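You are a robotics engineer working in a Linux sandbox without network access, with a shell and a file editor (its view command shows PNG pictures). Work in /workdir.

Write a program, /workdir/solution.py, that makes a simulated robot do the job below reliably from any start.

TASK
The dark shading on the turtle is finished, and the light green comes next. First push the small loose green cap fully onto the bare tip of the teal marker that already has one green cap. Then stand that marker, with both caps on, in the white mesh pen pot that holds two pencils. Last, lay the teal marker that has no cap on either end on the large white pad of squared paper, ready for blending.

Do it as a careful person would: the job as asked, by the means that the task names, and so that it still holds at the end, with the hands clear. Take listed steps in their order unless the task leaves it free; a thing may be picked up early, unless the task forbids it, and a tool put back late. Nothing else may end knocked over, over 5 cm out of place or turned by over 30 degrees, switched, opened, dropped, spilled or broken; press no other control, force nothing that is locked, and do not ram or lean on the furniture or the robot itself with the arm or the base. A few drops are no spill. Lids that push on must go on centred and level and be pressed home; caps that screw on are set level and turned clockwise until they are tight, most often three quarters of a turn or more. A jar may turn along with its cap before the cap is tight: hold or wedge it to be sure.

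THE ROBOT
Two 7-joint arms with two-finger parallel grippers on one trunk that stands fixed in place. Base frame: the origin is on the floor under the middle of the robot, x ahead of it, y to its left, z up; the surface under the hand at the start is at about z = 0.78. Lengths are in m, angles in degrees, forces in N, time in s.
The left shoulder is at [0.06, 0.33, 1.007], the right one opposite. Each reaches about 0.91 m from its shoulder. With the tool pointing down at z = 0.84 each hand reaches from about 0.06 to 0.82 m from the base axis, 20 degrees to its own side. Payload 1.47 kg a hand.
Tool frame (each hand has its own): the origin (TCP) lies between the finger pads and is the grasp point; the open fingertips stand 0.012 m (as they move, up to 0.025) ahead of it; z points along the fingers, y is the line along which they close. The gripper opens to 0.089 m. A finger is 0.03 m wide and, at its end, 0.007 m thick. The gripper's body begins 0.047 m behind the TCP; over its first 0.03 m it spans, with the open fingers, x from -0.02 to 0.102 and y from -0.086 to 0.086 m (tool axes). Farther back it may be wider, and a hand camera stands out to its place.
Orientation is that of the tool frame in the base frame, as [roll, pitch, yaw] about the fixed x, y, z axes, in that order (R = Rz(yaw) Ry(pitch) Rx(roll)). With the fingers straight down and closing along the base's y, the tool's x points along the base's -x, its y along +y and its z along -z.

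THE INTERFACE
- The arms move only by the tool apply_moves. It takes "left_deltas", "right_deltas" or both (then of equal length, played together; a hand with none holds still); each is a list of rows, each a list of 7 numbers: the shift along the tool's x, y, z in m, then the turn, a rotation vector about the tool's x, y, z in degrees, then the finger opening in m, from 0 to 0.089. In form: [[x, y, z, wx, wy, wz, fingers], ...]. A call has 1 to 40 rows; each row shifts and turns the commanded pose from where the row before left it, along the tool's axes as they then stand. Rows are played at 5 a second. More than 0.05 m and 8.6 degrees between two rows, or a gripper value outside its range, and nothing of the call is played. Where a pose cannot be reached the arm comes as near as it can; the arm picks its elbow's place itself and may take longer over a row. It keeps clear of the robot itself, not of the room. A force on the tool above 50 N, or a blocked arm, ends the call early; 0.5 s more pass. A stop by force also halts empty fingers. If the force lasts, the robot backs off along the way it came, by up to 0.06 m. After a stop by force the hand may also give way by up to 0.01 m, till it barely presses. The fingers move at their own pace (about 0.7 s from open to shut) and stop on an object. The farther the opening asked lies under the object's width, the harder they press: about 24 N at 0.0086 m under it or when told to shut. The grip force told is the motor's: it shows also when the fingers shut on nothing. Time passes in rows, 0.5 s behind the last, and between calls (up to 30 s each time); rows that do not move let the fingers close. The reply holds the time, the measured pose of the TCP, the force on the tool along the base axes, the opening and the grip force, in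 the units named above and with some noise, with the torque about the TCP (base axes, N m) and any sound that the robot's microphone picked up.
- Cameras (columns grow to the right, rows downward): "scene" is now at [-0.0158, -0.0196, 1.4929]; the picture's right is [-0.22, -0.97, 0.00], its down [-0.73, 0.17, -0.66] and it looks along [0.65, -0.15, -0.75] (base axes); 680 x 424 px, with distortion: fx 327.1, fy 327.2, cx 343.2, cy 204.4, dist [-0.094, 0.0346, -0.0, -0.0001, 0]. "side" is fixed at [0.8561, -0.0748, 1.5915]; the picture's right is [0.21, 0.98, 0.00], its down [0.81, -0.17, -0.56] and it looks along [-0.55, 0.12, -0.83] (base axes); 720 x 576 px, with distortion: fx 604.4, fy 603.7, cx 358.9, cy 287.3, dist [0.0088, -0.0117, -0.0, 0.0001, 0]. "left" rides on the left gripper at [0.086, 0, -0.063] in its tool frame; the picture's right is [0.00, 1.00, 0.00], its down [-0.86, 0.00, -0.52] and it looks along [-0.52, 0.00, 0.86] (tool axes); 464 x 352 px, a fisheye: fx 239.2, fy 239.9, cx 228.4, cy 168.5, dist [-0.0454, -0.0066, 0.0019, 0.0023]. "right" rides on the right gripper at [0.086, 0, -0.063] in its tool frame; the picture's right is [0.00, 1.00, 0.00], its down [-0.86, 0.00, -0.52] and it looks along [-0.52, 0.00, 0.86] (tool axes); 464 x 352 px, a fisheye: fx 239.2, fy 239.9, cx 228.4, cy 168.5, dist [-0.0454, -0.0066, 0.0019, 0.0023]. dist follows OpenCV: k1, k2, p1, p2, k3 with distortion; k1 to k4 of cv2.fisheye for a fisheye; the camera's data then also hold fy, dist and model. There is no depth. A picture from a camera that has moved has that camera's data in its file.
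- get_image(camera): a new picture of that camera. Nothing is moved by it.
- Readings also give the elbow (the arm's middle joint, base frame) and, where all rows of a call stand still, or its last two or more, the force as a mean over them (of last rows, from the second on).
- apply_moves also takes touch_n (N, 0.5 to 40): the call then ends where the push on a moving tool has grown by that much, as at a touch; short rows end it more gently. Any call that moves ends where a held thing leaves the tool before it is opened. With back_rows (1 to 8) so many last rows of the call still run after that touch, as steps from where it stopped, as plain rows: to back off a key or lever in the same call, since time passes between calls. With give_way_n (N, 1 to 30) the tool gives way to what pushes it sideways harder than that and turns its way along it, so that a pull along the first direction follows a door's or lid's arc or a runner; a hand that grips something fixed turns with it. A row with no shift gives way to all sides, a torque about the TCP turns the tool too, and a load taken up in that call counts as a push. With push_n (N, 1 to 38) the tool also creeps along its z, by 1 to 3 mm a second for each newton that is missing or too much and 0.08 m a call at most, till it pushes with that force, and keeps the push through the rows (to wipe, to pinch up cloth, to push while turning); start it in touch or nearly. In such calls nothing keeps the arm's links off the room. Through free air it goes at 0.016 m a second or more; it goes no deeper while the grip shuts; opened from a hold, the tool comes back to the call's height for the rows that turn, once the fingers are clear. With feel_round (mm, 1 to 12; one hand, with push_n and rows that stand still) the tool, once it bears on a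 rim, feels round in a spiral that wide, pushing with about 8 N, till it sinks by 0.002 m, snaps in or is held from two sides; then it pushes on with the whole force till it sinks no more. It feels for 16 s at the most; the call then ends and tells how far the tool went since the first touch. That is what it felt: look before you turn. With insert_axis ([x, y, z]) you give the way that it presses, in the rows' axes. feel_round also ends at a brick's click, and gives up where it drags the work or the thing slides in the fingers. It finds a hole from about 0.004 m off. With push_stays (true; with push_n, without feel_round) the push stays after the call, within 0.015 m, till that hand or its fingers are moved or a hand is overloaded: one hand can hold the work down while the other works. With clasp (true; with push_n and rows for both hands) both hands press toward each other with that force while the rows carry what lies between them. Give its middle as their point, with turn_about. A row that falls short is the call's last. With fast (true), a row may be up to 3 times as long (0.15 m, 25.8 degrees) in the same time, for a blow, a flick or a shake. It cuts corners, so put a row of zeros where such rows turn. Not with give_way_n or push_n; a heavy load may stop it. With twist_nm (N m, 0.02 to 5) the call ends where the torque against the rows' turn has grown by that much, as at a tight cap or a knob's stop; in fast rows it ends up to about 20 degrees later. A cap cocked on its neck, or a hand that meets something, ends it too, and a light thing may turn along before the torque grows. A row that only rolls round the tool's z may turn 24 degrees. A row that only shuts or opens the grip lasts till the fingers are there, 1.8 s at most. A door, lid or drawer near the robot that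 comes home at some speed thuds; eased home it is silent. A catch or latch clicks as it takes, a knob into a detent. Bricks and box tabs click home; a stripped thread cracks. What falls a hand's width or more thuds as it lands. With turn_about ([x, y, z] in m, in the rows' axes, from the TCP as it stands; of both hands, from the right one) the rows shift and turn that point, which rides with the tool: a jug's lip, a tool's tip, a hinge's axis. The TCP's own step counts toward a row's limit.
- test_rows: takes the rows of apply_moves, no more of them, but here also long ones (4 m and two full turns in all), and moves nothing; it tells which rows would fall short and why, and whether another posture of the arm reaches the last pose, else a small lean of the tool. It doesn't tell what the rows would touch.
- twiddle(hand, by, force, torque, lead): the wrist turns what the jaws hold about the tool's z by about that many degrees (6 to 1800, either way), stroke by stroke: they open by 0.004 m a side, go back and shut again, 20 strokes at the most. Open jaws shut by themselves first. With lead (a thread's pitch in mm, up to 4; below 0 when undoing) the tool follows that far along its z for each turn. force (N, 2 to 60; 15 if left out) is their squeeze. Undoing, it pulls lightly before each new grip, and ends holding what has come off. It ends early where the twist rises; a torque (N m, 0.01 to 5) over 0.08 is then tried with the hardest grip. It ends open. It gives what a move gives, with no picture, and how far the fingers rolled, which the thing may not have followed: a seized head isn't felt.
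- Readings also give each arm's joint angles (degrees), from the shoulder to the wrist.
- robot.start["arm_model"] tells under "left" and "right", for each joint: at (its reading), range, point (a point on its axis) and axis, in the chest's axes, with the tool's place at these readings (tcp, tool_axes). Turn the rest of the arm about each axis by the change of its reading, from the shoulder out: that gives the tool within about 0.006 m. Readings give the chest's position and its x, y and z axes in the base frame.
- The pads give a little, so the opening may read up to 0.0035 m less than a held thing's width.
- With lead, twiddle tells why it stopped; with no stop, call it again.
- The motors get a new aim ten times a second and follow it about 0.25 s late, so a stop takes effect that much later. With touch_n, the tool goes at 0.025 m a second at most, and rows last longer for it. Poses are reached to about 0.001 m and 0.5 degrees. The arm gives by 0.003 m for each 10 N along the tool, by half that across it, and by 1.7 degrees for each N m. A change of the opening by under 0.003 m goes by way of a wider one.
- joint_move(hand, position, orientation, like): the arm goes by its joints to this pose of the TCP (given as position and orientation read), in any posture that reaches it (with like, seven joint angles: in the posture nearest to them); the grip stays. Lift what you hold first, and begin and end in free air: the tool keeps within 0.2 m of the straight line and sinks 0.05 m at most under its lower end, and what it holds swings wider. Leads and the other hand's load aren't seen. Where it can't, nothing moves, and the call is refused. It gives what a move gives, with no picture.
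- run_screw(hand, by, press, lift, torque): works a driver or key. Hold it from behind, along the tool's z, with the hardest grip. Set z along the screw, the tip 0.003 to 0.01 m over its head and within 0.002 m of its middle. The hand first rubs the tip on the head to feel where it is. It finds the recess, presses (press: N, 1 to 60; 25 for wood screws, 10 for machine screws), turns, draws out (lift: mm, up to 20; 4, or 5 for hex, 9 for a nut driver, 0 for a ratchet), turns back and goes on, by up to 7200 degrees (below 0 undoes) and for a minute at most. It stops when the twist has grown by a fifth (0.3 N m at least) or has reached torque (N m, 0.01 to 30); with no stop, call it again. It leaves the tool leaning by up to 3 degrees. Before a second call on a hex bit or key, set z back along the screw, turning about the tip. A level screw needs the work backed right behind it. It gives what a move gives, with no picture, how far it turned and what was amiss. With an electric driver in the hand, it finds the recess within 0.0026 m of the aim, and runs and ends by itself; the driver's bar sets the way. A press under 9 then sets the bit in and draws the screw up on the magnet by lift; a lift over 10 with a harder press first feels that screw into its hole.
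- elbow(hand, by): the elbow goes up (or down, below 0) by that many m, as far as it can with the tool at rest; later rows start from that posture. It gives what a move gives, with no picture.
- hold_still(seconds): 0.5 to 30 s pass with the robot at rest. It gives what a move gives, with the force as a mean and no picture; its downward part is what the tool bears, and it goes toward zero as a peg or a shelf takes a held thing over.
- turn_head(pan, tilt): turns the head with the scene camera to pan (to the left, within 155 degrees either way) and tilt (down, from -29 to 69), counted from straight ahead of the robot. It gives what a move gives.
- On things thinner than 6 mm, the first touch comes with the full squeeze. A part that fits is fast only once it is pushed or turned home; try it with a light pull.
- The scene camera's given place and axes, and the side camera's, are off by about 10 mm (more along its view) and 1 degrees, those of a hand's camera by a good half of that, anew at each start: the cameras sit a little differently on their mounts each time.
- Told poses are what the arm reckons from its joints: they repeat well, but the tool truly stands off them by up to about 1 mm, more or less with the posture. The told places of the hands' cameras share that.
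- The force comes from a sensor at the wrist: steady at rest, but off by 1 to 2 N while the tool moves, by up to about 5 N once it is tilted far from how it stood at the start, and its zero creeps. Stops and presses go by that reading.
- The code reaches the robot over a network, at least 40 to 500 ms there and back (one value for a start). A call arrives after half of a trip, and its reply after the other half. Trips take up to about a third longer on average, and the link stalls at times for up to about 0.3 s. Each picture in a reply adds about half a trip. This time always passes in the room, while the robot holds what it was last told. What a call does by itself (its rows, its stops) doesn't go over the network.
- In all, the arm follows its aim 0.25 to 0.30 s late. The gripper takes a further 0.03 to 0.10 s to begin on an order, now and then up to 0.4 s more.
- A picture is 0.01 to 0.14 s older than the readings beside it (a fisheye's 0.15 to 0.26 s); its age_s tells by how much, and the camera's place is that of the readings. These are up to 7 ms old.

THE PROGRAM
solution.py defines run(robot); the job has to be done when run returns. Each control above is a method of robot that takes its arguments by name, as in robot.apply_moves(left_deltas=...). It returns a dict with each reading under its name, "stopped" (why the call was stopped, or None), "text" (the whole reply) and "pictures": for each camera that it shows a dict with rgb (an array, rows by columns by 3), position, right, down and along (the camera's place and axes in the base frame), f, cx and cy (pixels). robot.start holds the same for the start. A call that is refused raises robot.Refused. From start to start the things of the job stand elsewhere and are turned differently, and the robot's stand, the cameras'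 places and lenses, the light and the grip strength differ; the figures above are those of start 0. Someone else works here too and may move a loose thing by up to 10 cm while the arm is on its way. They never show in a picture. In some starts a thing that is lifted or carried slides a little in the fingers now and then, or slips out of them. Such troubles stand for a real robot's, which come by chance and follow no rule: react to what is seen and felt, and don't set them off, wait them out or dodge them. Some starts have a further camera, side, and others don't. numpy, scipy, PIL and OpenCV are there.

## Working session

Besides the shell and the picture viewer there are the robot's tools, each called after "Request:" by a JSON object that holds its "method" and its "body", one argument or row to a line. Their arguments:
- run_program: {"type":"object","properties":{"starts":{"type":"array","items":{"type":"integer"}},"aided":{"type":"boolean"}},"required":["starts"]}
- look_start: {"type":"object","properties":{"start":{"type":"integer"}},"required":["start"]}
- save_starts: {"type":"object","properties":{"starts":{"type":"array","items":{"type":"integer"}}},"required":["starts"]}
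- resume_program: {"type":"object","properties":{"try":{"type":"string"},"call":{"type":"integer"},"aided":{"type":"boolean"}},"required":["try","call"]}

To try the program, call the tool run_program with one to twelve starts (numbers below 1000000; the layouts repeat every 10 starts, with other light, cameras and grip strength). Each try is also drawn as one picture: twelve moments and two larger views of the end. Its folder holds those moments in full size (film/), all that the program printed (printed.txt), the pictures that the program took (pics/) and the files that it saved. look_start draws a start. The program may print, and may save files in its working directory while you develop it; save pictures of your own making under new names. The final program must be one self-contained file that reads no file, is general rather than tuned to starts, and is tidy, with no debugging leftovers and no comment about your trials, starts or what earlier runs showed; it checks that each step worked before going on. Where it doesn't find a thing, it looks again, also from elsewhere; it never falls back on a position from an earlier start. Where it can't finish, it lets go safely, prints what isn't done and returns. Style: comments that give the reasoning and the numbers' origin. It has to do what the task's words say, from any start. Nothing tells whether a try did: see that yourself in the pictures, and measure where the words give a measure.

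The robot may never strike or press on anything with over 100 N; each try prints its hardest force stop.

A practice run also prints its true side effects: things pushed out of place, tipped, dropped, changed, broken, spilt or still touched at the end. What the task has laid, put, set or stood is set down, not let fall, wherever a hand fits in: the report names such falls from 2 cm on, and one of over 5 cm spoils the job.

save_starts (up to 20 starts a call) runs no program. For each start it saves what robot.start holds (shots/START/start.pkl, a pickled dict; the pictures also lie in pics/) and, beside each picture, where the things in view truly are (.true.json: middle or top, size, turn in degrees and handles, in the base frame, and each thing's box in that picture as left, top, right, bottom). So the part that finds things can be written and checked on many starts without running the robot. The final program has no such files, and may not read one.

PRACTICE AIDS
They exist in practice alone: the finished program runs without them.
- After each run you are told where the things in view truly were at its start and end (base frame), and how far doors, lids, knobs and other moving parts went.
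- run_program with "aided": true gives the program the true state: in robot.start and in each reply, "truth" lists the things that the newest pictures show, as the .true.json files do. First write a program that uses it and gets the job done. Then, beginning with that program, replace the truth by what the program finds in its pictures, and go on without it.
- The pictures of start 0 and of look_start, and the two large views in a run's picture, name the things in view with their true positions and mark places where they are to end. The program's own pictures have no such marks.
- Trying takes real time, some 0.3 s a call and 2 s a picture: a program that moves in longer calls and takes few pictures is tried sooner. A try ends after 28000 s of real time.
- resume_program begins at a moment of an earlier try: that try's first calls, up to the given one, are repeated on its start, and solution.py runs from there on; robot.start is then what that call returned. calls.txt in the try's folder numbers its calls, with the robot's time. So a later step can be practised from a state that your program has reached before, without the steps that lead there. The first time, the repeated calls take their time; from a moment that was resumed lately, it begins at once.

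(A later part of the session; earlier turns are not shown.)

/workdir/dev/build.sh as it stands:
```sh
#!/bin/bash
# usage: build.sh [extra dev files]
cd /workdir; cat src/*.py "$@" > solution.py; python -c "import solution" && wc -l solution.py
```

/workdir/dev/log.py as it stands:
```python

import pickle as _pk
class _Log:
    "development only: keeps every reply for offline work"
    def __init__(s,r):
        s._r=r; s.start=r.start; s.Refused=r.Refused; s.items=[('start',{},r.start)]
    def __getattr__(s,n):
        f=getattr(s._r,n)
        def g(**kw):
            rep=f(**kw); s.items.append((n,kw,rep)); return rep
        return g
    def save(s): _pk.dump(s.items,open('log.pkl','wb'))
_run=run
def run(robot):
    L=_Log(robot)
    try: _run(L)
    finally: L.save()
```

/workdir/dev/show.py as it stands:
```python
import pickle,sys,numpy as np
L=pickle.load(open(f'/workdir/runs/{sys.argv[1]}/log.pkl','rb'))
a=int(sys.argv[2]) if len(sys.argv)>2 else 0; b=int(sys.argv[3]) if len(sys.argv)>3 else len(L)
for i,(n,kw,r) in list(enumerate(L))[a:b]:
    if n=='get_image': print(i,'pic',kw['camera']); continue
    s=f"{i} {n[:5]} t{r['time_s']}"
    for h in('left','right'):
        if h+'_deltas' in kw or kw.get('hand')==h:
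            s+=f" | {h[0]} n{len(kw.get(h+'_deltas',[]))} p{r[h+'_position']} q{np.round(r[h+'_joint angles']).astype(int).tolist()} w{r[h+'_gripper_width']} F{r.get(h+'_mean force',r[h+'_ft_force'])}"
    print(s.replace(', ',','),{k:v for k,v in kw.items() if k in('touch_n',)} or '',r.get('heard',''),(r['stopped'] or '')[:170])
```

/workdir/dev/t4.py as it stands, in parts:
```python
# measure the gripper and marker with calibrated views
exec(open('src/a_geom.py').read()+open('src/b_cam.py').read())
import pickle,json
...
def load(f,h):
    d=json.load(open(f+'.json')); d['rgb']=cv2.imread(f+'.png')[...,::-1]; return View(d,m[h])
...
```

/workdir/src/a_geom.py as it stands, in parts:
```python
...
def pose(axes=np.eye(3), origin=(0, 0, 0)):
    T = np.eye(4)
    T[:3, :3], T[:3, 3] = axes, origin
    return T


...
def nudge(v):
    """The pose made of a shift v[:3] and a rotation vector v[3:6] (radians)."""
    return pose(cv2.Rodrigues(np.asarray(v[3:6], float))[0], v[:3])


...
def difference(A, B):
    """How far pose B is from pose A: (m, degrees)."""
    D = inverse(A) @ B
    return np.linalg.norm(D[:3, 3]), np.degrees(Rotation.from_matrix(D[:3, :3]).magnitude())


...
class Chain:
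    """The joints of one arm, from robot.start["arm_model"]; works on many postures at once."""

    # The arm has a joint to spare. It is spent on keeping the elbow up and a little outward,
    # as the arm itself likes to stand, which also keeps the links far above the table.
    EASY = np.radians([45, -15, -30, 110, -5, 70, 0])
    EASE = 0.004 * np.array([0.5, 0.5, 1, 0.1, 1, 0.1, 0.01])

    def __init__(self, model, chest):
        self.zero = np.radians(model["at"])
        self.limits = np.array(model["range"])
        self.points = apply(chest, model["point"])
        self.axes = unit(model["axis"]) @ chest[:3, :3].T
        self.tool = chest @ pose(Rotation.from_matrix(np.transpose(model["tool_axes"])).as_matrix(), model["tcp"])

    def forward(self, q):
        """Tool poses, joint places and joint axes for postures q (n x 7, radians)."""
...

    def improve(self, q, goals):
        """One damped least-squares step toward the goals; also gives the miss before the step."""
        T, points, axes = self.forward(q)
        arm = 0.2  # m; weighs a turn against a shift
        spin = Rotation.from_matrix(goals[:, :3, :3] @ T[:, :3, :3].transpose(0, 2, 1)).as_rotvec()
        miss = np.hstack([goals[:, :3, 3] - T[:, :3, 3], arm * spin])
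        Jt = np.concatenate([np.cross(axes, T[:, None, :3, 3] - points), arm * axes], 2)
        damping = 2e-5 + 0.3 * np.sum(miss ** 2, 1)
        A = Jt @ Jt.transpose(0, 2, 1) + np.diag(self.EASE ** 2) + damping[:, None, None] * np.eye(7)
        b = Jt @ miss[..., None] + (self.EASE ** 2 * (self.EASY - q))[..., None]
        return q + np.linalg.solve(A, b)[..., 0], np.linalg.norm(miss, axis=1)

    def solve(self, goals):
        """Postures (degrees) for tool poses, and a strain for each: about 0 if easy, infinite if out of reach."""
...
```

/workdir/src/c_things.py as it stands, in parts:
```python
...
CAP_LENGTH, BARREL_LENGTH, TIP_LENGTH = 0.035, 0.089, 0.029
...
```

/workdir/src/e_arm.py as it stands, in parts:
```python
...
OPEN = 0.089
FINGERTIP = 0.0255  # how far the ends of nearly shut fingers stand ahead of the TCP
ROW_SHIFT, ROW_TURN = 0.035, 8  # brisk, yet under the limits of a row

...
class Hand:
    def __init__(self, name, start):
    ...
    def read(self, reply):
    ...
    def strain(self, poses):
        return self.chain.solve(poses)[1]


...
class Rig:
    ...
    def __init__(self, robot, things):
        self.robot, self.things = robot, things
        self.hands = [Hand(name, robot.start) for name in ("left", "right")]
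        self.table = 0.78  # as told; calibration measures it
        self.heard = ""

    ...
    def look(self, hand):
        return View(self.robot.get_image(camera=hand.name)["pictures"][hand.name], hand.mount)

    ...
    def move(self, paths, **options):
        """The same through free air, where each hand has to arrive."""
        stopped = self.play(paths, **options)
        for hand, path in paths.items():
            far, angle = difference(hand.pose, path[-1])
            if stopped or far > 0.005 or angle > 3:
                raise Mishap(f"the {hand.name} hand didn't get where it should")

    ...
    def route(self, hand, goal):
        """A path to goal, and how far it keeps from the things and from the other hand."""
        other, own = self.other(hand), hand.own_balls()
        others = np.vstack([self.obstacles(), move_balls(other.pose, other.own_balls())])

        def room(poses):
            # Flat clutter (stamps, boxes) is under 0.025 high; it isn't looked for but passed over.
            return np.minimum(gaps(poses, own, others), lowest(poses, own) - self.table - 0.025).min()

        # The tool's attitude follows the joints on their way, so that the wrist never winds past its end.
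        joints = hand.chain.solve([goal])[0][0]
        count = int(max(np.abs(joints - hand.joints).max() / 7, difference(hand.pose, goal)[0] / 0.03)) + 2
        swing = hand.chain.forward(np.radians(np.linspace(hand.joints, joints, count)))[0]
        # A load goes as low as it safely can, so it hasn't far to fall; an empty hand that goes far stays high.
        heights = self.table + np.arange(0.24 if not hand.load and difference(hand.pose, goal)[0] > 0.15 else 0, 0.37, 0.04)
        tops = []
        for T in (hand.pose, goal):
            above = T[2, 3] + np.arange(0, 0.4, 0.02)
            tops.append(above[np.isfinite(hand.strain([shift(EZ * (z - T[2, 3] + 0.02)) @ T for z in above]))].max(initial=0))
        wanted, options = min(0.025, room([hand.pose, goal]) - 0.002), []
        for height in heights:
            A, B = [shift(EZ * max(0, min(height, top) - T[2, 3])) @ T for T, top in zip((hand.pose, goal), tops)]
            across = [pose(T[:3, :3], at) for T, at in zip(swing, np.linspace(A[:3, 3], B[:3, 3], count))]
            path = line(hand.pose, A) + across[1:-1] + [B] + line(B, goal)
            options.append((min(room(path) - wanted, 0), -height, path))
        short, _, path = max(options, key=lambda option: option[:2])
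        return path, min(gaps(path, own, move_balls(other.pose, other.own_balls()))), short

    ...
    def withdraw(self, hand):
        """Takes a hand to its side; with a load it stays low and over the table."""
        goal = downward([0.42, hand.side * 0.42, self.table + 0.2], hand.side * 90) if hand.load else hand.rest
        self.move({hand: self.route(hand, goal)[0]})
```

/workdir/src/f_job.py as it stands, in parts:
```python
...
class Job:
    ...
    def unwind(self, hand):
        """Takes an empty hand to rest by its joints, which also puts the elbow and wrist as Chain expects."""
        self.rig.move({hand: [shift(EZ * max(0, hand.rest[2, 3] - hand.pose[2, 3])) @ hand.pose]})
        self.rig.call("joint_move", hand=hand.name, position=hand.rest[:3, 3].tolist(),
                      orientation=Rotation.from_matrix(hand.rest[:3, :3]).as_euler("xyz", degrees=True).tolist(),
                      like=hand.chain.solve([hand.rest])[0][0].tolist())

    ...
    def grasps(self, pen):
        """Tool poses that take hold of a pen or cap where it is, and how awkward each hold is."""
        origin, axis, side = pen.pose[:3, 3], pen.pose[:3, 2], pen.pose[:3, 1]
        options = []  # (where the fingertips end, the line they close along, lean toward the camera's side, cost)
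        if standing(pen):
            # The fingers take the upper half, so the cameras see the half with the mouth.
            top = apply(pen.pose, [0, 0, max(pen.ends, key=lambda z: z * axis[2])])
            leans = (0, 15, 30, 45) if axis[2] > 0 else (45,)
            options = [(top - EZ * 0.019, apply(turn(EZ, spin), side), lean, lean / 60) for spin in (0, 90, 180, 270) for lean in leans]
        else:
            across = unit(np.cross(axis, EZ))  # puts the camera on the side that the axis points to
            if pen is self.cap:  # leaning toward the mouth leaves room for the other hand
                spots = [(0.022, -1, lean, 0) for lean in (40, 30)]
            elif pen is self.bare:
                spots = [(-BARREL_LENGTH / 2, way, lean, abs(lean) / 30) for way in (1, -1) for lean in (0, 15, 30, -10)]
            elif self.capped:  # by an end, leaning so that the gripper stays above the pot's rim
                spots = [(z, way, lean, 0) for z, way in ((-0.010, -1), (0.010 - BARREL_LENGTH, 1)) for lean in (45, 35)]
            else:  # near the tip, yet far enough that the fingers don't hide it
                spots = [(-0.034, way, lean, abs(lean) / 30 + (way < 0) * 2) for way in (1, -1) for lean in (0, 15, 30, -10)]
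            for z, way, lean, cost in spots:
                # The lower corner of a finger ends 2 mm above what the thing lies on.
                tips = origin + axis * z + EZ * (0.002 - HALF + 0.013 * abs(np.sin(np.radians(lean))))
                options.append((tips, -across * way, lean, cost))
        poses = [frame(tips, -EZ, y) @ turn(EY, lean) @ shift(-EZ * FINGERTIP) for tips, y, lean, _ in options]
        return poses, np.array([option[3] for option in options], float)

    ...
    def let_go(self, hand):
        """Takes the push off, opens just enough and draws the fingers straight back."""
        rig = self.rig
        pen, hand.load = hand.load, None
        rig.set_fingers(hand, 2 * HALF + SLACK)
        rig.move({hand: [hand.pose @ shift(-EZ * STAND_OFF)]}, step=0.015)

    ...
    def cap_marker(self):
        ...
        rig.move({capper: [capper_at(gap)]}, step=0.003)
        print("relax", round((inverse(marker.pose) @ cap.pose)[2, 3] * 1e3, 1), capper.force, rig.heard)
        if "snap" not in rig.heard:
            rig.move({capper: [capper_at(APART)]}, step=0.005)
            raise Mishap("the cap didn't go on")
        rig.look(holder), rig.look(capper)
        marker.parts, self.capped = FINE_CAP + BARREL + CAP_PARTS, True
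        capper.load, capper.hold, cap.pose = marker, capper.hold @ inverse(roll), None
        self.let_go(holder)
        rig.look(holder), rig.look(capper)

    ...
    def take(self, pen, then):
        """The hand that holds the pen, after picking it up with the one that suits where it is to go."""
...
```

Request:
{"method": "run_program", "body": {
  "starts": [0],
  "aided": true
}}

```text
start 0: the program ran to its end; ended at 185 s after 87 calls; force stops 0; side effects: none; picture: runs/010_start0/film.png
truly, at the start (base frame, m): dark green marker middle [0.622, 0.178, 0.786], turned -126.0 degrees; pen pot top [0.315, -0.197, 0.784], turned -129.0 degrees; light green marker middle [0.36, 0.115, 0.786], turned 0.0 degrees; grid paper pad middle [0.543, -0.082, 0.782], turned 90.0 degrees; pencil middle [0.308, -0.213, 0.857], turned -129.0 degrees; pencil middle [0.3, -0.207, 0.857], turned -129.0 degrees; pen pot middle [0.315, -0.197, 0.829], turned -129.0 degrees; dark green fine tip cap middle [0.559, 0.222, 0.787], turned 54.0 degrees; dark green brush tip cap middle [0.42, -0.08, 0.797], turned -90.0 degrees; white card panel middle [0.548, -0.295, 0.78], its own corners [[0.48, -0.25, 0.78], [0.483, -0.345, 0.78], [0.616, -0.34, 0.78], [0.613, -0.245, 0.78]], 100% lying open; turtle card strip middle [0.549, -0.115, 0.784], its own corners [[0.638, -0.178, 0.784], [0.512, -0.012, 0.784], [0.459, -0.051, 0.784], [0.585, -0.218, 0.784]], 100% lying open; thanks stamp middle [0.645, 0.335, 0.789], turned -82.0 degrees; green card strip middle [0.54, -0.41, 0.78], its own corners [[0.488, -0.375, 0.78], [0.483, -0.435, 0.78], [0.592, -0.445, 0.78], [0.597, -0.385, 0.78]], 100% lying open; stamp scrubber middle [0.525, 0.44, 0.786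], turned -88.0 degrees; flower stamp middle [0.65, 0.425, 0.789], turned -100.0 degrees; turtle stamp middle [0.744, 0.071, 0.789], turned -40.0 degrees
truly, at the end (base frame, m): dark green marker middle [0.332, -0.214, 0.878], turned 141.0 degrees; pen pot top [0.315, -0.197, 0.784], turned -129.0 degrees; light green marker middle [0.57, -0.051, 0.79], turned 35.0 degrees; grid paper pad middle [0.543, -0.082, 0.782], turned 90.0 degrees; spray button middle [0.53, 0.575, 0.892], slid to -0.0 (shut 0.0, open 0.006); stamp cleaner spray middle [0.53, 0.575, 0.83], turned -90.0 degrees; dotted embossing plate middle [0.525, -0.575, 0.783], turned -88.0 degrees; gift box lid middle [0.525, 0.74, 0.816], turned -84.0 degrees; stamp scrubber middle [0.525, 0.44, 0.786], turned -88.0 degrees; gift box middle [0.525, 0.74, 0.8], turned -84.0 degrees; dark green brush tip cap middle [0.332, -0.214, 0.925], turned 51.0 degrees; green card strip middle [0.54, -0.41, 0.78], its own corners [[0.488, -0.375, 0.78], [0.483, -0.435, 0.78], [0.592, -0.445, 0.78], [0.597, -0.385, 0.78]], 100% lying open; pencil middle [0.308, -0.213, 0.857], turned -130.0 degrees; pencil middle [0.3, -0.207, 0.857], turned -129.0 degrees; star stamp middle [0.645, 0.505, 0.789], turned -70.0 degrees; dark green fine tip cap middle [0.332, -0.214, 0.801], turned -39.0 degrees
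truly, parts that move: square punch ram slides from 0 (shut) to 8 (open) mm: -0 at the start, -0 to -0 on the way, -0 at the end; spray button slides from 0 (shut) to 6 (open) mm: -0 at the start, -0 to -0 on the way, -0 at the end; square punch lever turns from 0 (shut) to 20 (open) degrees: -0 at the start, -0 to -0 on the way, -0 at the end; turtle stamp case lid turns from 0 (shut) to 178 (open) degrees: -0 at the start, -0 to -0 on the way, -0 at the end
calibration 0.7803006884796797 [851 789]
SLID the capped marker [ 0.   0.8 -1.5] 1.0
align 21.3 0.2
align 0.6 0.3
touch True 0.4 [-0.5 -1.2  1.1] 
press -1.2 [ 0.4 -1.   1.3] snap
relax -0.9 [2.02 0.9  0.09] snap
```

View /workdir/runs/010_start0/film.png

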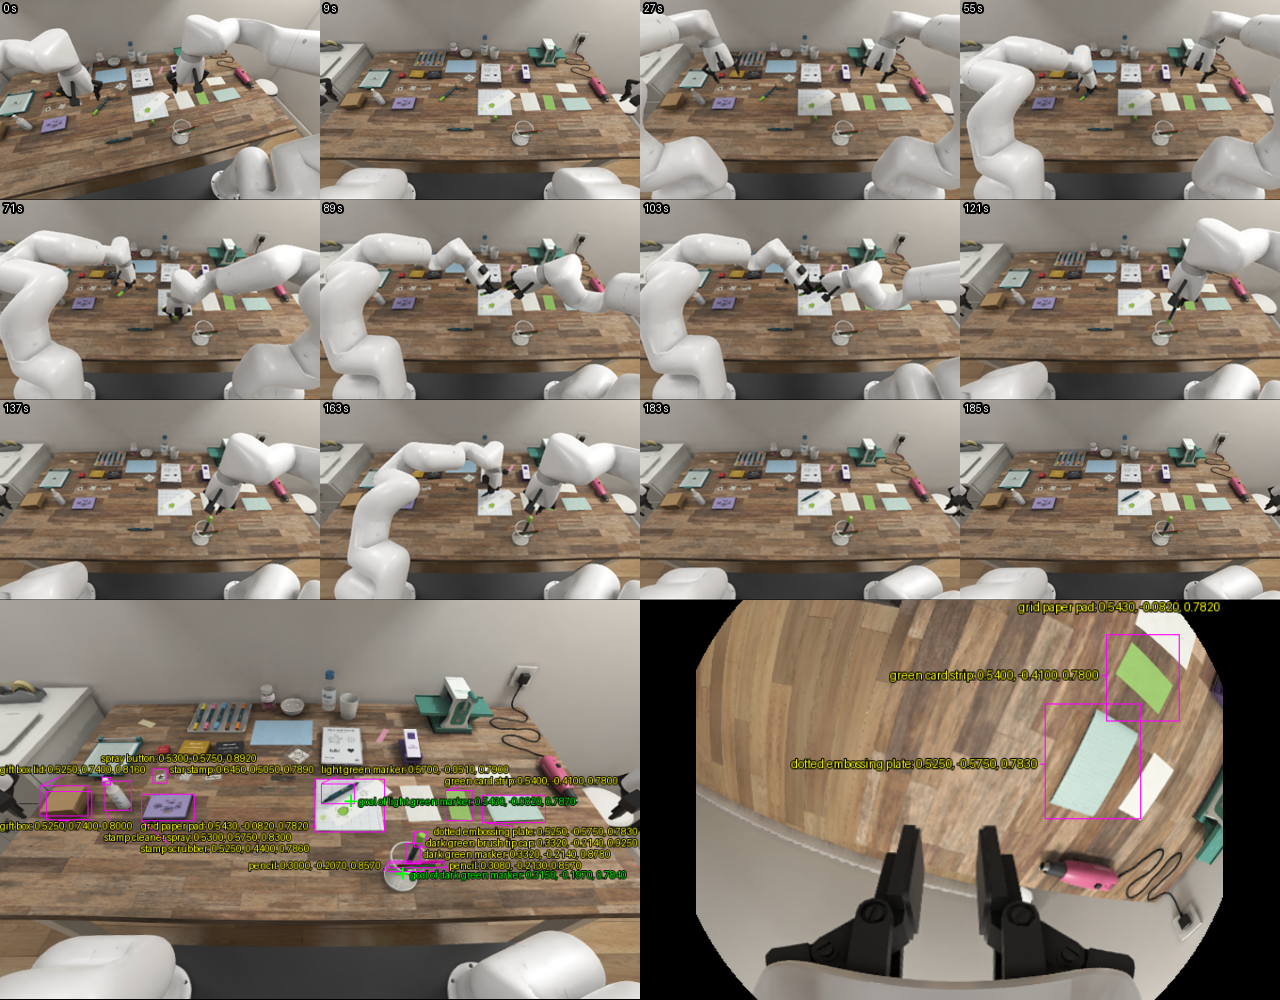

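```bash
cd /workdir; python dev/show.py 010_start0 20 | grep -v pic | cut -c1-330
```

```text
20 apply t42.8 | l n40 p[0.6072,0.1981,1.0212] q[13,19,-1,83,3,80,123] w0.06 F[-0.4,-0.4,0.4]   
21 apply t45.9 | l n12 p[0.618,0.1798,0.8772] q[16,26,-2,98,1,56,158] w0.06 F[0.2,-0.42,-0.4]   
23 apply t47.8 | l n4 p[0.6187,0.1802,0.8424] q[17,28,-2,100,1,52,159] w0.0401 F[0.16,-0.35,-0.17]   
24 apply t52.5 | l n20 p[0.6193,0.1798,0.8058] q[17,32,-2,101,2,47,159] w0.0401 F[0.07,-0.43,0.22] {'touch_n': 3}  
26 apply t54.6 | l n3 p[0.6193,0.1798,0.8059] q[17,32,-2,101,2,47,159] w0.0137 F[-0.01,-0.41,0.23]   
27 apply t56.5 | l n6 p[0.6182,0.1805,0.8509] q[17,28,-2,100,1,53,159] w0.0137 F[-0.16,-0.4,0.12]   
28 apply t64.3 | r n35 p[0.4184,-0.0795,0.8908] q[-9,-1,44,131,1,49,34] w0.06 F[0.12,0.29,-0.34]   
30 apply t66.2 | r n4 p[0.4201,-0.08,0.8562] q[-9,5,44,132,-5,44,38] w0.0401 F[0.03,-0.11,-0.51]   
31 apply t71.0 | r n20 p[0.4211,-0.0803,0.8197] q[-7,11,42,134,-11,38,43] w0.0401 F[-0.17,0.13,-0.21] {'touch_n': 3}  
33 apply t73.0 | r n3 p[0.4211,-0.0803,0.8197] q[-7,10,42,134,-11,38,43] w0.0139 F[0.03,0.22,-0.03]   
34 apply t74.9 | r n6 p[0.419,-0.0805,0.8656] q[-8,3,43,133,-3,45,37] w0.0139 F[-0.45,-0.17,0.16]   
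37 apply t81.4 | r n21 p[0.4204,-0.4192,0.9808] q[-13,-19,-1,134,-1,66,-103] w0.0139 F[-0.38,0.01,0.26]   
38 apply t85.4 | l n16 p[0.519,-0.0482,0.9211] q[0,32,31,94,32,63,71] w0.0132 F[-0.59,-0.77,-0.09]   
39 apply t89.0 | r n14 p[0.4658,-0.1381,0.9983] q[35,-24,-16,148,50,29,-172] w0.0139 F[-0.18,-0.35,0.48]   
42 apply t91.3 | r n5 p[0.4732,-0.1253,0.9833] q[40,-20,-19,147,55,26,-175] w0.0139 F[0.06,-0.53,-0.04]   
45 apply t97.2 | r n22 p[0.4867,-0.1033,0.9581] q[72,-18,-46,146,54,16,-176] w0.0139 F[-0.5,-1.2,1.1] {'touch_n': 4}  stopped in row 21 (right hand): the force on the tool changed by as much as was asked; the commanded pose now lies on the row's line, as far along as the tool got
46 apply t99.8 | r n12 p[0.491,-0.0962,0.9515] q[83,-19,-56,145,52,13,-175] w0.0139 F[0.4,-1.0,1.3] {'touch_n': 12} snap stopped in row 10 (right hand): the force on the tool changed by as much as was asked; the commanded pose now lies on the row's line, as far along as the tool got
47 apply t101.2 | r n3 p[0.4908,-0.0975,0.9521] q[84,-20,-57,145,48,12,-173] w0.0139 F[2.02,0.9,0.09]   
50 apply t103.3 | l n3 p[0.5247,-0.0399,0.9155] q[0,33,30,94,32,63,71] w0.0257 F[-0.71,-0.66,-0.09]   
51 apply t105.4 | l n7 p[0.5488,0.0024,0.9651] q[-4,31,29,88,31,73,72] w0.0257 F[-0.42,-0.18,0.17]   
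54 apply t113.9 | l n34 p[0.2987,0.5793,1.0514] q[-15,-30,-25,128,-12,79,-144] w0.0257 F[-0.41,0.06,-0.1]   
55 apply t118.7 | r n20 p[0.3323,-0.2123,1.057] q[41,-37,-13,134,-7,83,-109] w0.0139 F[-0.12,-0.05,-0.2]   
58 apply t120.6 | r n3 p[0.3325,-0.2112,1.0568] q[41,-37,-12,134,-8,82,-109] w0.0139 F[-0.34,-0.09,-0.05]   
59 apply t129.4 | r n40 p[0.3325,-0.2117,0.9769] q[40,-36,-14,146,-9,69,-109] w0.0139 F[-0.6,-0.2,0.2] {'touch_n': 2.5}  
60 apply t133.5 | r n21 p[0.3328,-0.2115,0.9469] q[40,-34,-15,150,-10,64,-109] w0.0139 F[-0.5,-0.2,0.5] {'touch_n': 2.5}  stopped in row 17 (right hand): the force on the tool changed by as much as was asked; the commanded pose now lies on the row's line, as far along as the tool got
62 apply t135.3 | r n3 p[0.3328,-0.2115,0.9469] q[40,-34,-15,150,-10,64,-109] w0.0252 F[-0.17,-0.16,0.02]   
63 apply t137.5 | r n7 p[0.3326,-0.2113,1.0169] q[40,-37,-13,140,-8,76,-109] w0.0252 F[-0.31,-0.26,0.22]   
65 apply t143.9 | l n25 p[0.3596,0.1006,0.8767] q[-4,-13,41,144,12,47,-62] w0.0595 F[0.18,-0.42,-0.53]   
67 apply t145.8 | l n4 p[0.36,0.1005,0.8422] q[-5,-8,43,146,8,40,-58] w0.0396 F[0.51,-0.71,-0.54]   
68 apply t150.6 | l n20 p[0.3604,0.1001,0.8066] q[-6,0,44,147,0,33,-52] w0.0396 F[0.04,-0.39,0.17] {'touch_n': 3}  
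70 apply t152.4 | l n3 p[0.3602,0.0999,0.8055] q[-6,0,44,147,0,32,-52] w0.0137 F[0.17,-0.13,0.28]   
71 apply t154.3 | l n6 p[0.3603,0.1005,0.8513] q[-4,-9,42,146,9,42,-60] w0.0137 F[-0.31,0.03,-0.02]   
72 apply t157.3 | l n11 p[0.5434,-0.0538,0.9097] q[14,35,33,83,-20,68,-40] w0.0132 F[0.49,-0.23,0.1]   
75 apply t160.6 | l n9 p[0.5791,-0.0633,0.8507] q[21,45,23,75,-18,64,-9] w0.0132 F[0.07,-0.39,-0.19]   
78 apply t162.7 | l n3 p[0.5792,-0.0632,0.8497] q[22,45,23,74,-18,64,-8] w0.0132 F[-0.33,-0.23,-0.19]   
79 apply t167.9 | l n26 p[0.5787,-0.0633,0.8093] q[22,47,22,78,-19,59,-7] w0.0132 F[0.1,0.0,0.8] {'touch_n': 2.5}  stopped in row 22 (left hand): the force on the tool changed by as much as was asked; the commanded pose now lies on the row's line, as far along as the tool got
80 apply t169.4 | l n3 p[0.5786,-0.0631,0.8092] q[22,47,22,78,-19,59,-8] w0.0257 F[0.04,-0.02,0.25]   
81 apply t171.5 | l n7 p[0.5789,-0.0629,0.8791] q[22,43,23,74,-17,67,-9] w0.0257 F[-0.22,0.07,0.57]   
83 apply t179.0 | l n32 p[0.3001,0.5801,1.0495] q[-2,-32,-34,128,-18,81,-139] w0.0257 F[-0.07,0.18,0.05]   
84 apply t183.0 | r n16 p[0.2999,-0.5803,1.0499] q[18,-43,-46,126,-29,87,-127] w0.0252 F[-0.09,-0.4,0.22]   
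85 turn_ t184.2   
```

```bash
cd /workdir; cat > dev/t5.py <<'E'
import pickle,sys,numpy as np
sys.path.insert(0,'/workdir'); from solution import *
L=pickle.load(open(f'/workdir/runs/{sys.argv[1]}/log.pkl','rb'))
for name in ('left','right'):
    h=Hand(name,L[0][2]); cmd=h.pose.copy(); cmdr=cmd.copy()
    for i,(n,kw,r) in enumerate(L[1:],1):
        if n=='get_image': continue
        q0=h.joints; P0=h.pose; h.read(r)
        if name+'_deltas' in kw:
            path=[]; T=P0
            for row in kw[name+'_deltas']:
                D=nudge([*row[:3],*np.radians(row[3:6])]); cmd=cmd@D; T=T@D; path.append(T)
            if r['stopped']: cmd=h.pose.copy(); continue
            q=np.radians([q0])
            for G in path:
                for _ in range(3):
                    F,pts,ax=h.chain.forward(q)
                    miss=np.r_[G[:3,3]-F[0,:3,3],Rotation.from_matrix(G[:3,:3]@F[0,:3,:3].T).as_rotvec()]
                    J=np.concatenate([np.cross(ax[0],F[0,:3,3]-pts[0]),ax[0]],1).T
                    q=q+np.linalg.pinv(J)@miss
            s=h.chain.solve([h.pose])
            print(name[0],i,len(path),'cmd',np.round((h.pose-cmd)[:3,3]*1e3,1),round(difference(cmd,h.pose)[1],1),'goal',np.round((h.pose-T)[:3,3]*1e3,1),'q',np.round(h.joints).astype(int),'minnorm',np.round(np.degrees(q[0])-h.joints).astype(int)[[0,2,6]],'mine',np.round(s[0][0]-h.joints).astype(int)[[0,2,6]])
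        elif kw.get('hand')==name: cmd=h.pose.copy()
E
python dev/t5.py 010_start0
```

```text
l 1 4 cmd [-0.4  0.4 -0.2] 0.0 goal [-0.4  0.4 -0.2] q [  76  -19  -48  115  -14   78 -148] minnorm [0 0 0] mine [-25  20  -7]
l 8 9 cmd [ 0.1 -0.1 -0.1] 0.4 goal [ 0.3  0.  -0.1] q [  14  -35  -30  138    0   66 -132] minnorm [-1  0  0] mine [ 7 -6  4]
l 11 23 cmd [-0.8 -0.1 -0.3] 0.3 goal [-0.6  0.   0.4] q [  2 -28  28 138 -17  60 -14] minnorm [0 0 0] mine [ 50 -42  17]
l 14 13 cmd [-0.5 -0.4 -0.7] 0.1 goal [ 0.5 -0.6 -0. ] q [  2  27  15  75 -11 101 -73] minnorm [0 0 0] mine [ 30 -42 -11]
l 17 15 cmd [-0.6 -0.2 -0.6] 0.2 goal [-0.3  0.2  0.1] q [ -22   10   19   98    5   88 -155] minnorm [-1  0  0] mine [ 45 -50  -6]
l 20 40 cmd [-0.8 -0.8 -0. ] 0.2 goal [-0.2 -0.5  0.9] q [ 13  19  -1  83   3  80 123] minnorm [-1  1  0] mine [ 19 -24  -5]
l 21 12 cmd [-1.3 -0.5 -0.7] 0.2 goal [-0.3 -0.  -0.6] q [ 16  26  -2  98   1  56 158] minnorm [ 2 -3 -1] mine [ 17 -20  -7]
l 23 4 cmd [-1.1 -0.6 -0.2] 0.2 goal [ 0.1 -0.2  0.4] q [ 17  28  -2 100   1  52 159] minnorm [0 0 0] mine [ 15 -18  -7]
l 24 20 cmd [-0.4 -1.1 -1.4] 0.2 goal [ 0.7 -0.6 -1.2] q [ 17  32  -2 101   2  47 159] minnorm [0 0 0] mine [ 14 -16  -7]
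l 26 3 cmd [-0.4 -1.1 -1.3] 0.2 goal [0.  0.  0.1] q [ 17  32  -2 101   2  47 159] minnorm [0 0 0] mine [ 14 -16  -7]
l 27 6 cmd [-0.7 -1.2 -1.3] 0.3 goal [-0.4  0.1 -0.1] q [ 17  28  -2 100   1  53 159] minnorm [0 0 0] mine [ 15 -18  -7]
l 38 16 cmd [-1.  -1.  -1.2] 0.3 goal [0.7 0.1 0.9] q [ 0 32 31 94 32 63 71] minnorm [ 0 -1 -1] mine [ 31 -39 -10]
l 50 3 cmd [ 4.7  7.3 -6.8] 1.1 goal [1.2 1.2 0.1] q [ 0 33 30 94 32 63 71] minnorm [0 0 0] mine [ 30 -38 -10]
l 51 7 cmd [ 4.2  6.5 -6.6] 1.1 goal [ 0.2 -0.3 -0.5] q [-4 31 29 88 31 73 72] minnorm [0 0 0] mine [ 30 -40  -9]
l 54 34 cmd [-3.8  1.9  2.3] 1.4 goal [-1.3 -0.7  1.4] q [ -15  -30  -25  128  -12   79 -144] minnorm [-1  1 -1] mine [ 14 -10   6]
l 65 25 cmd [ 3.   6.2 -6.9] 1.3 goal [-0.4  0.3 -0.2] q [ -4 -13  41 144  12  47 -62] minnorm [-1  1  0] mine [ 67 -67  14]
l 67 4 cmd [ 3.1  7.2 -6.7] 1.4 goal [0.  0.2 0.3] q [ -5  -8  43 146   8  40 -58] minnorm [0 0 0] mine [ 68 -69   9]
l 68 20 cmd [ 3.6  7.7 -7. ] 1.6 goal [ 0.4 -0.2 -0.3] q [ -6   0  44 147   0  33 -52] minnorm [ 0  0 -1] mine [ 69 -69   0]
l 70 3 cmd [ 3.4  7.5 -8.1] 1.5 goal [-0.2 -0.2 -1.1] q [ -6   0  44 147   0  32 -52] minnorm [0 0 0] mine [ 69 -69   0]
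l 71 6 cmd [ 3.6  6.8 -7.7] 1.4 goal [0.3 0.2 0.4] q [ -4  -9  42 146   9  42 -60] minnorm [-1  1  0] mine [ 67 -68  11]
l 72 11 cmd [ 5.2  7.8 -9.9] 1.4 goal [ 0.4  0.2 -0.6] q [ 14  35  33  83 -20  68 -40] minnorm [0 0 0] mine [ 37 -50 -18]
l 75 9 cmd [ 5.9  9.7 -9.2] 1.1 goal [0.  0.3 0.6] q [ 21  45  23  75 -18  64  -9] minnorm [0 0 0] mine [ 26 -38 -16]
l 78 3 cmd [ 6.  10.1 -9.6] 1.5 goal [ 0.1  0.4 -0.4] q [ 22  45  23  74 -18  64  -8] minnorm [0 0 0] mine [ 26 -38 -15]
l 80 3 cmd [-0.1  0.2 -0.1] 0.2 goal [-0.1  0.2 -0.1] q [ 22  47  22  78 -19  59  -8] minnorm [0 0 0] mine [ 25 -36 -16]
l 81 7 cmd [ 0.5  0.3 -0.2] 0.2 goal [ 0.6  0.1 -0.1] q [ 22  43  23  74 -17  67  -9] minnorm [0 0 0] mine [ 26 -39 -15]
l 83 32 cmd [ 2.9  1.4 -0.7] 0.4 goal [ 0.1  0.1 -0.5] q [  -2  -32  -34  128  -18   81 -139] minnorm [-2  1 -1] mine [ 2 -1  1]
r 3 3 cmd [-0.6 -0.1  0.1] 0.0 goal [-0.9 -0.3  0.1] q [  64  -31  -37  125  -18   80 -146] minnorm [0 0 0] mine [-16  12  -7]
r 8 9 cmd [1.1 0.2 0.6] 0.2 goal [0.1 0.2 0.4] q [  14  -35  -30  139    0   66 -132] minnorm [0 0 0] mine [ 7 -6  4]
r 11 23 cmd [1.1 0.3 0.1] 0.2 goal [ 0.2  0.1 -0.5] q [  3 -28  27 138 -17  60 -14] minnorm [-1  1  0] mine [ 49 -41  16]
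r 14 13 cmd [ 1.2  0.2 -0.1] 0.4 goal [-0.  -0.3 -0.7] q [  2  27  15  75 -10 101 -73] minnorm [0 0 0] mine [ 30 -41 -11]
r 17 15 cmd [ 1.  -0.6  0.5] 0.3 goal [-0.3 -0.8  1.2] q [ -22   11   19   97    5   88 -154] minnorm [0 0 0] mine [ 44 -49  -7]
r 28 35 cmd [1.2 0.8 0.3] 0.3 goal [-1.6  0.5 -0.2] q [ -9  -1  44 131   1  49  34] minnorm [ 2 -2  0] mine [ 70 -70   1]
r 30 4 cmd [1.4 0.9 0.5] 0.1 goal [0.1 0.  0.2] q [ -9   5  44 132  -5  44  38] minnorm [-1  0  0] mine [ 69 -69  -5]
r 31 20 cmd [ 2.6  0.5 -0.8] 0.2 goal [ 1.1 -0.3 -1.3] q [ -7  11  42 134 -11  38  43] minnorm [0 0 0] mine [ 65 -65 -12]
r 33 3 cmd [ 2.6  0.5 -0.8] 0.2 goal [0. 0. 0.] q [ -7  10  42 134 -11  38  43] minnorm [0 0 0] mine [ 65 -65 -12]
r 34 6 cmd [ 1.6  0.  -0.2] 0.4 goal [-1.  -0.5  0.6] q [ -8   3  43 133  -3  45  37] minnorm [0 0 1] mine [ 69 -69  -3]
r 37 21 cmd [ 1.1  0.4 -0.9] 0.2 goal [0.4 0.8 0.5] q [ -13  -19   -1  134   -1   66 -103] minnorm [ 1 -1  0] mine [ 35 -31  11]
r 39 14 cmd [ 1.8  0.5 -0.7] 0.3 goal [-0.4  0.   0.2] q [  35  -24  -16  148   50   29 -172] minnorm [ 2 -2  1] mine [ 34 -34  31]
r 42 5 cmd [ 1.3  0.3 -0.7] 0.3 goal [-0.6 -0.1 -0. ] q [  40  -20  -19  147   55   26 -175] minnorm [-2  2  0] mine [ 35 -36  33]
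r 47 3 cmd [-0.2 -0.2 -0.8] 0.4 goal [-0.2 -0.2 -0.8] q [  84  -20  -57  145   48   12 -173] minnorm [-2  2 -2] mine [ 10 -14  31]
r 55 20 cmd [-0.5 -0.1  0.2] 0.5 goal [-0.2 -0.6 -0.2] q [  41  -37  -13  134   -7   83 -109] minnorm [0 1 0] mine [11 -8  5]
r 58 3 cmd [-0.5  0.5 -0.2] 0.3 goal [-0.   0.5 -0.4] q [  41  -37  -12  134   -8   82 -109] minnorm [0 0 0] mine [11 -8  6]
r 59 40 cmd [-0.8  0.3 -1. ] 0.6 goal [-0.  -0.1 -0.8] q [  40  -36  -14  146   -9   69 -109] minnorm [0 0 0] mine [ 9 -7  5]
r 62 3 cmd [0. 0. 0.] 0.0 goal [0. 0. 0.] q [  40  -34  -15  150  -10   64 -109] minnorm [0 0 0] mine [ 8 -7  4]
r 63 7 cmd [-0.4 -0.3  0. ] 0.1 goal [-0.4 -0.3  0. ] q [  40  -37  -13  140   -8   76 -109] minnorm [0 0 0] mine [10 -8  5]
r 84 16 cmd [-0.5 -0.6 -0.5] 0.2 goal [-0.1 -0.3 -0.1] q [  18  -43  -46  126  -29   87 -127] minnorm [1 0 1] mine [-19  11 -11]
```

```bash
cd /workdir; python - <<'E'
s=open('src/a_geom.py').read()
a=s.index("    # The arm has a joint to spare."); b=s.index("    def __init__(self, model, chest):")
s=s[:a]+s[b:]
a=s.index("    def improve(self, q, goals):")
s=s[:a]+'''    def solve(self, goals, start):
        """Postures for tool poses, and a strain for each: about 0 if easy, infinite if out of reach.
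        The arm has a joint to spare and moves its joints as little as it can, so the posture
        nearest to start is the one it will take. Postures are in degrees."""
        goals, start = np.array(goals), np.radians(start)
        q = np.tile(start, (len(goals), 1))
        # A first guess: swing the shoulder toward the goal and leave the rest of the turn to the last joint.
        out, now = goals[:, :2, 3] - self.points[0, :2], self.forward(q[:1])[0][0, :2, 3] - self.points[0, :2]
        q[:, 0] += self.axes[0, 2] * (np.arctan2(out[:, 1], out[:, 0]) - np.arctan2(now[1], now[0]))
        T, _, axes = self.forward(q)
        D = T[:, :3, :3].transpose(0, 2, 1) @ goals[:, :3, :3]
        q[:, 6] += np.sum(axes[:, 6] * T[:, :3, 2], 1) * np.arctan2(D[:, 1, 0] - D[:, 0, 1], D[:, 0, 0] + D[:, 1, 1])
        lever, pull = 0.2, 0.003 ** 2  # weigh a turn against a shift, and staying near start against both
        for _ in range(22):
            q[:, 6] = (q[:, 6] + np.pi) % (2 * np.pi) - np.pi
            T, points, axes = self.forward(q)
            spin = Rotation.from_matrix(goals[:, :3, :3] @ T[:, :3, :3].transpose(0, 2, 1)).as_rotvec()
            miss = np.hstack([goals[:, :3, 3] - T[:, :3, 3], lever * spin])
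            Jt = np.concatenate([np.cross(axes, T[:, None, :3, 3] - points), lever * axes], 2)
            damping = 3 * pull + 0.3 * np.sum(miss ** 2, 1)
            q = q + np.linalg.solve(Jt @ Jt.transpose(0, 2, 1) + damping[:, None, None] * np.eye(7),
                                    Jt @ miss[..., None] + pull * (start - q)[..., None])[..., 0]
        q = np.degrees(q)
        # Degrees to spare before a joint's end, or before the straight wrist, where joints 5 and 7 whirl.
        spare = np.minimum(np.minimum(q - self.limits[:, 0], self.limits[:, 1] - q).min(1), np.abs(q[:, 5]))
        # Shoulder to wrist is 0.649 m with the arm straight; it moves badly over the last few cm.
        stretch = np.linalg.norm(points[:, 4] - points[:, 0], axis=1)
        strain = 3 * np.maximum(0, 1 - spare / 35) ** 2 + (np.maximum(0, stretch - 0.58) / 0.05) ** 2
        strain[(np.linalg.norm(miss, axis=1) > 0.002) | (spare < 4) | (stretch > 0.638)] = np.inf
        return q, strain
'''
open('src/a_geom.py','w').write(s)
s=open('src/e_arm.py').read()
s=s.replace("return self.chain.solve(poses)[1]","return self.chain.solve(poses, self.joints)[1]").replace("hand.chain.solve([goal])[0][0]","hand.chain.solve([goal], hand.joints)[0][0]")
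s=s.replace("ROW_SHIFT, ROW_TURN =","EASY_POSTURE = [45, -15, -30, 110, -5, 70, -100]  # elbow up and a little outward, as the arms mostly start\nROW_SHIFT, ROW_TURN =")
open('src/e_arm.py','w').write(s)
s=open('src/f_job.py').read()
s=s.replace("like=hand.chain.solve([hand.rest])[0][0].tolist()","like=hand.chain.solve([hand.rest], EASY_POSTURE)[0][0].tolist()")
open('src/f_job.py','w').write(s)
E
dev/build.sh dev/truth.py dev/log.py
cat > dev/t5.py <<'E'
import pickle,sys,numpy as np
sys.path.insert(0,'/workdir'); from solution import *
L=pickle.load(open(f'/workdir/runs/{sys.argv[1]}/log.pkl','rb'))
for name in ('left','right'):
    h=Hand(name,L[0][2]); print(h.chain.solve([h.rest],EASY_POSTURE))
    for i,(n,kw,r) in enumerate(L[1:],1):
        if n=='get_image': continue
        q0=h.joints; h.read(r)
        if name+'_deltas' in kw and np.abs(q0-h.joints).max()>20:
            s=h.chain.solve([h.pose],q0)
            print(name[0],i,'q',np.round(h.joints).astype(int),'mine',np.round(s[0][0]-h.joints).astype(int),np.round(s[1],2))
E
python dev/t5.py 010_start0
```

```text
1079 solution.py
(array([[  17.26567827,  -42.12331533,  -45.36858131,  126.26217454,
         -28.55520674,   86.6432173 , -127.79484717]]), array([0.]))
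l 11 q [  2 -28  28 138 -17  60 -14] mine [-5 -1  4  0  3 -1 -2] [0.]
l 14 q [  2  27  15  75 -11 101 -73] mine [-7  1 10  0 -4  1  3] [0.01]
l 17 q [ -22   10   19   98    5   88 -155] mine [ 6  0 -7  0  1  0 -1] [0.59]
l 20 q [ 13  19  -1  83   3  80 123] mine [ 5  0 -6  0  2  0 -1] [0.]
l 21 q [ 16  26  -2  98   1  56 158] mine [ 4  0 -5  0  2  0 -2] [0.7]
l 38 q [ 0 32 31 94 32 63 71] mine [-2  1  3  0 -2 -1  1] [0.]
l 54 q [ -15  -30  -25  128  -12   79 -144] mine [ 21  -7 -14  -1 -10   4  10] [0.]
l 65 q [ -4 -13  41 144  12  47 -62] mine [ 20   3 -20   0  -6  -1   5] [0.]
l 72 q [ 14  35  33  83 -20  68 -40] mine [ 5 -2 -7  0  5 -1 -3] [0.]
l 75 q [ 21  45  23  75 -18  64  -9] mine [0 0 0 0 0 0 0] [0.01]
l 83 q [  -2  -32  -34  128  -18   81 -139] mine [11 -5 -7 -1 -6  3  6] [0.]
(array([[  17.2941167 ,  -42.12692621,  -45.32296052,  126.27649592,
         -28.54202807,   86.64485246, -127.75381993]]), array([0.]))
r 11 q [  3 -28  27 138 -17  60 -14] mine [-5 -1  4  0  3 -1 -3] [0.]
r 14 q [  2  27  15  75 -10 101 -73] mine [-7  1 10  0 -4  1  3] [0.01]
r 17 q [ -22   11   19   97    5   88 -154] mine [ 6  0 -7  0  1  0 -1] [0.56]
r 28 q [ -9  -1  44 131   1  49  34] mine [ 4  0 -4  0  0  0  0] [0.]
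r 37 q [ -13  -19   -1  134   -1   66 -103] mine [ 2  0 -2  0 -1  0  1] [0.]
r 39 q [  35  -24  -16  148   50   29 -172] mine [-15   1  13  -1   7   5  -5] [inf]
r 45 q [  72  -18  -46  146   54   16 -176] mine [-47   7  44  -2  17  11 349] [inf]
r 55 q [  41  -37  -13  134   -7   83 -109] mine [ 4 -1 -3  0 -2  0  2] [0.]
r 84 q [  18  -43  -46  126  -29   87 -127] mine [-2  1  1  0  1 -1 -1] [0.]
```

```bash
cd /workdir; python - <<'E'
s=open('src/f_job.py').read()
s=s.replace("options.append((tips, -across * way, lean, cost))","options.append((tips, across * way, lean, cost))")
s=s.replace("((-0.010, -1), (0.010 - BARREL_LENGTH, 1))","((0.012, -1), (-0.012 - BARREL_LENGTH, 1))")
s=s.replace("""        self.let_go(holder)
        rig.look(holder), rig.look(capper)""","""        self.let_go(holder)
        rig.look(holder)""")
open('src/f_job.py','w').write(s)
s=open('src/e_arm.py').read()
s=s.replace("""        self.move({hand: self.route(hand, goal)[0]})
""","""        path = self.route(hand, goal)[0]
        hand.opening = hand.opening if hand.load else OPEN
        self.move({hand: path})
""")
open('src/e_arm.py','w').write(s)
E
dev/build.sh dev/truth.py dev/log.py
```

```text
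1081 solution.py
```

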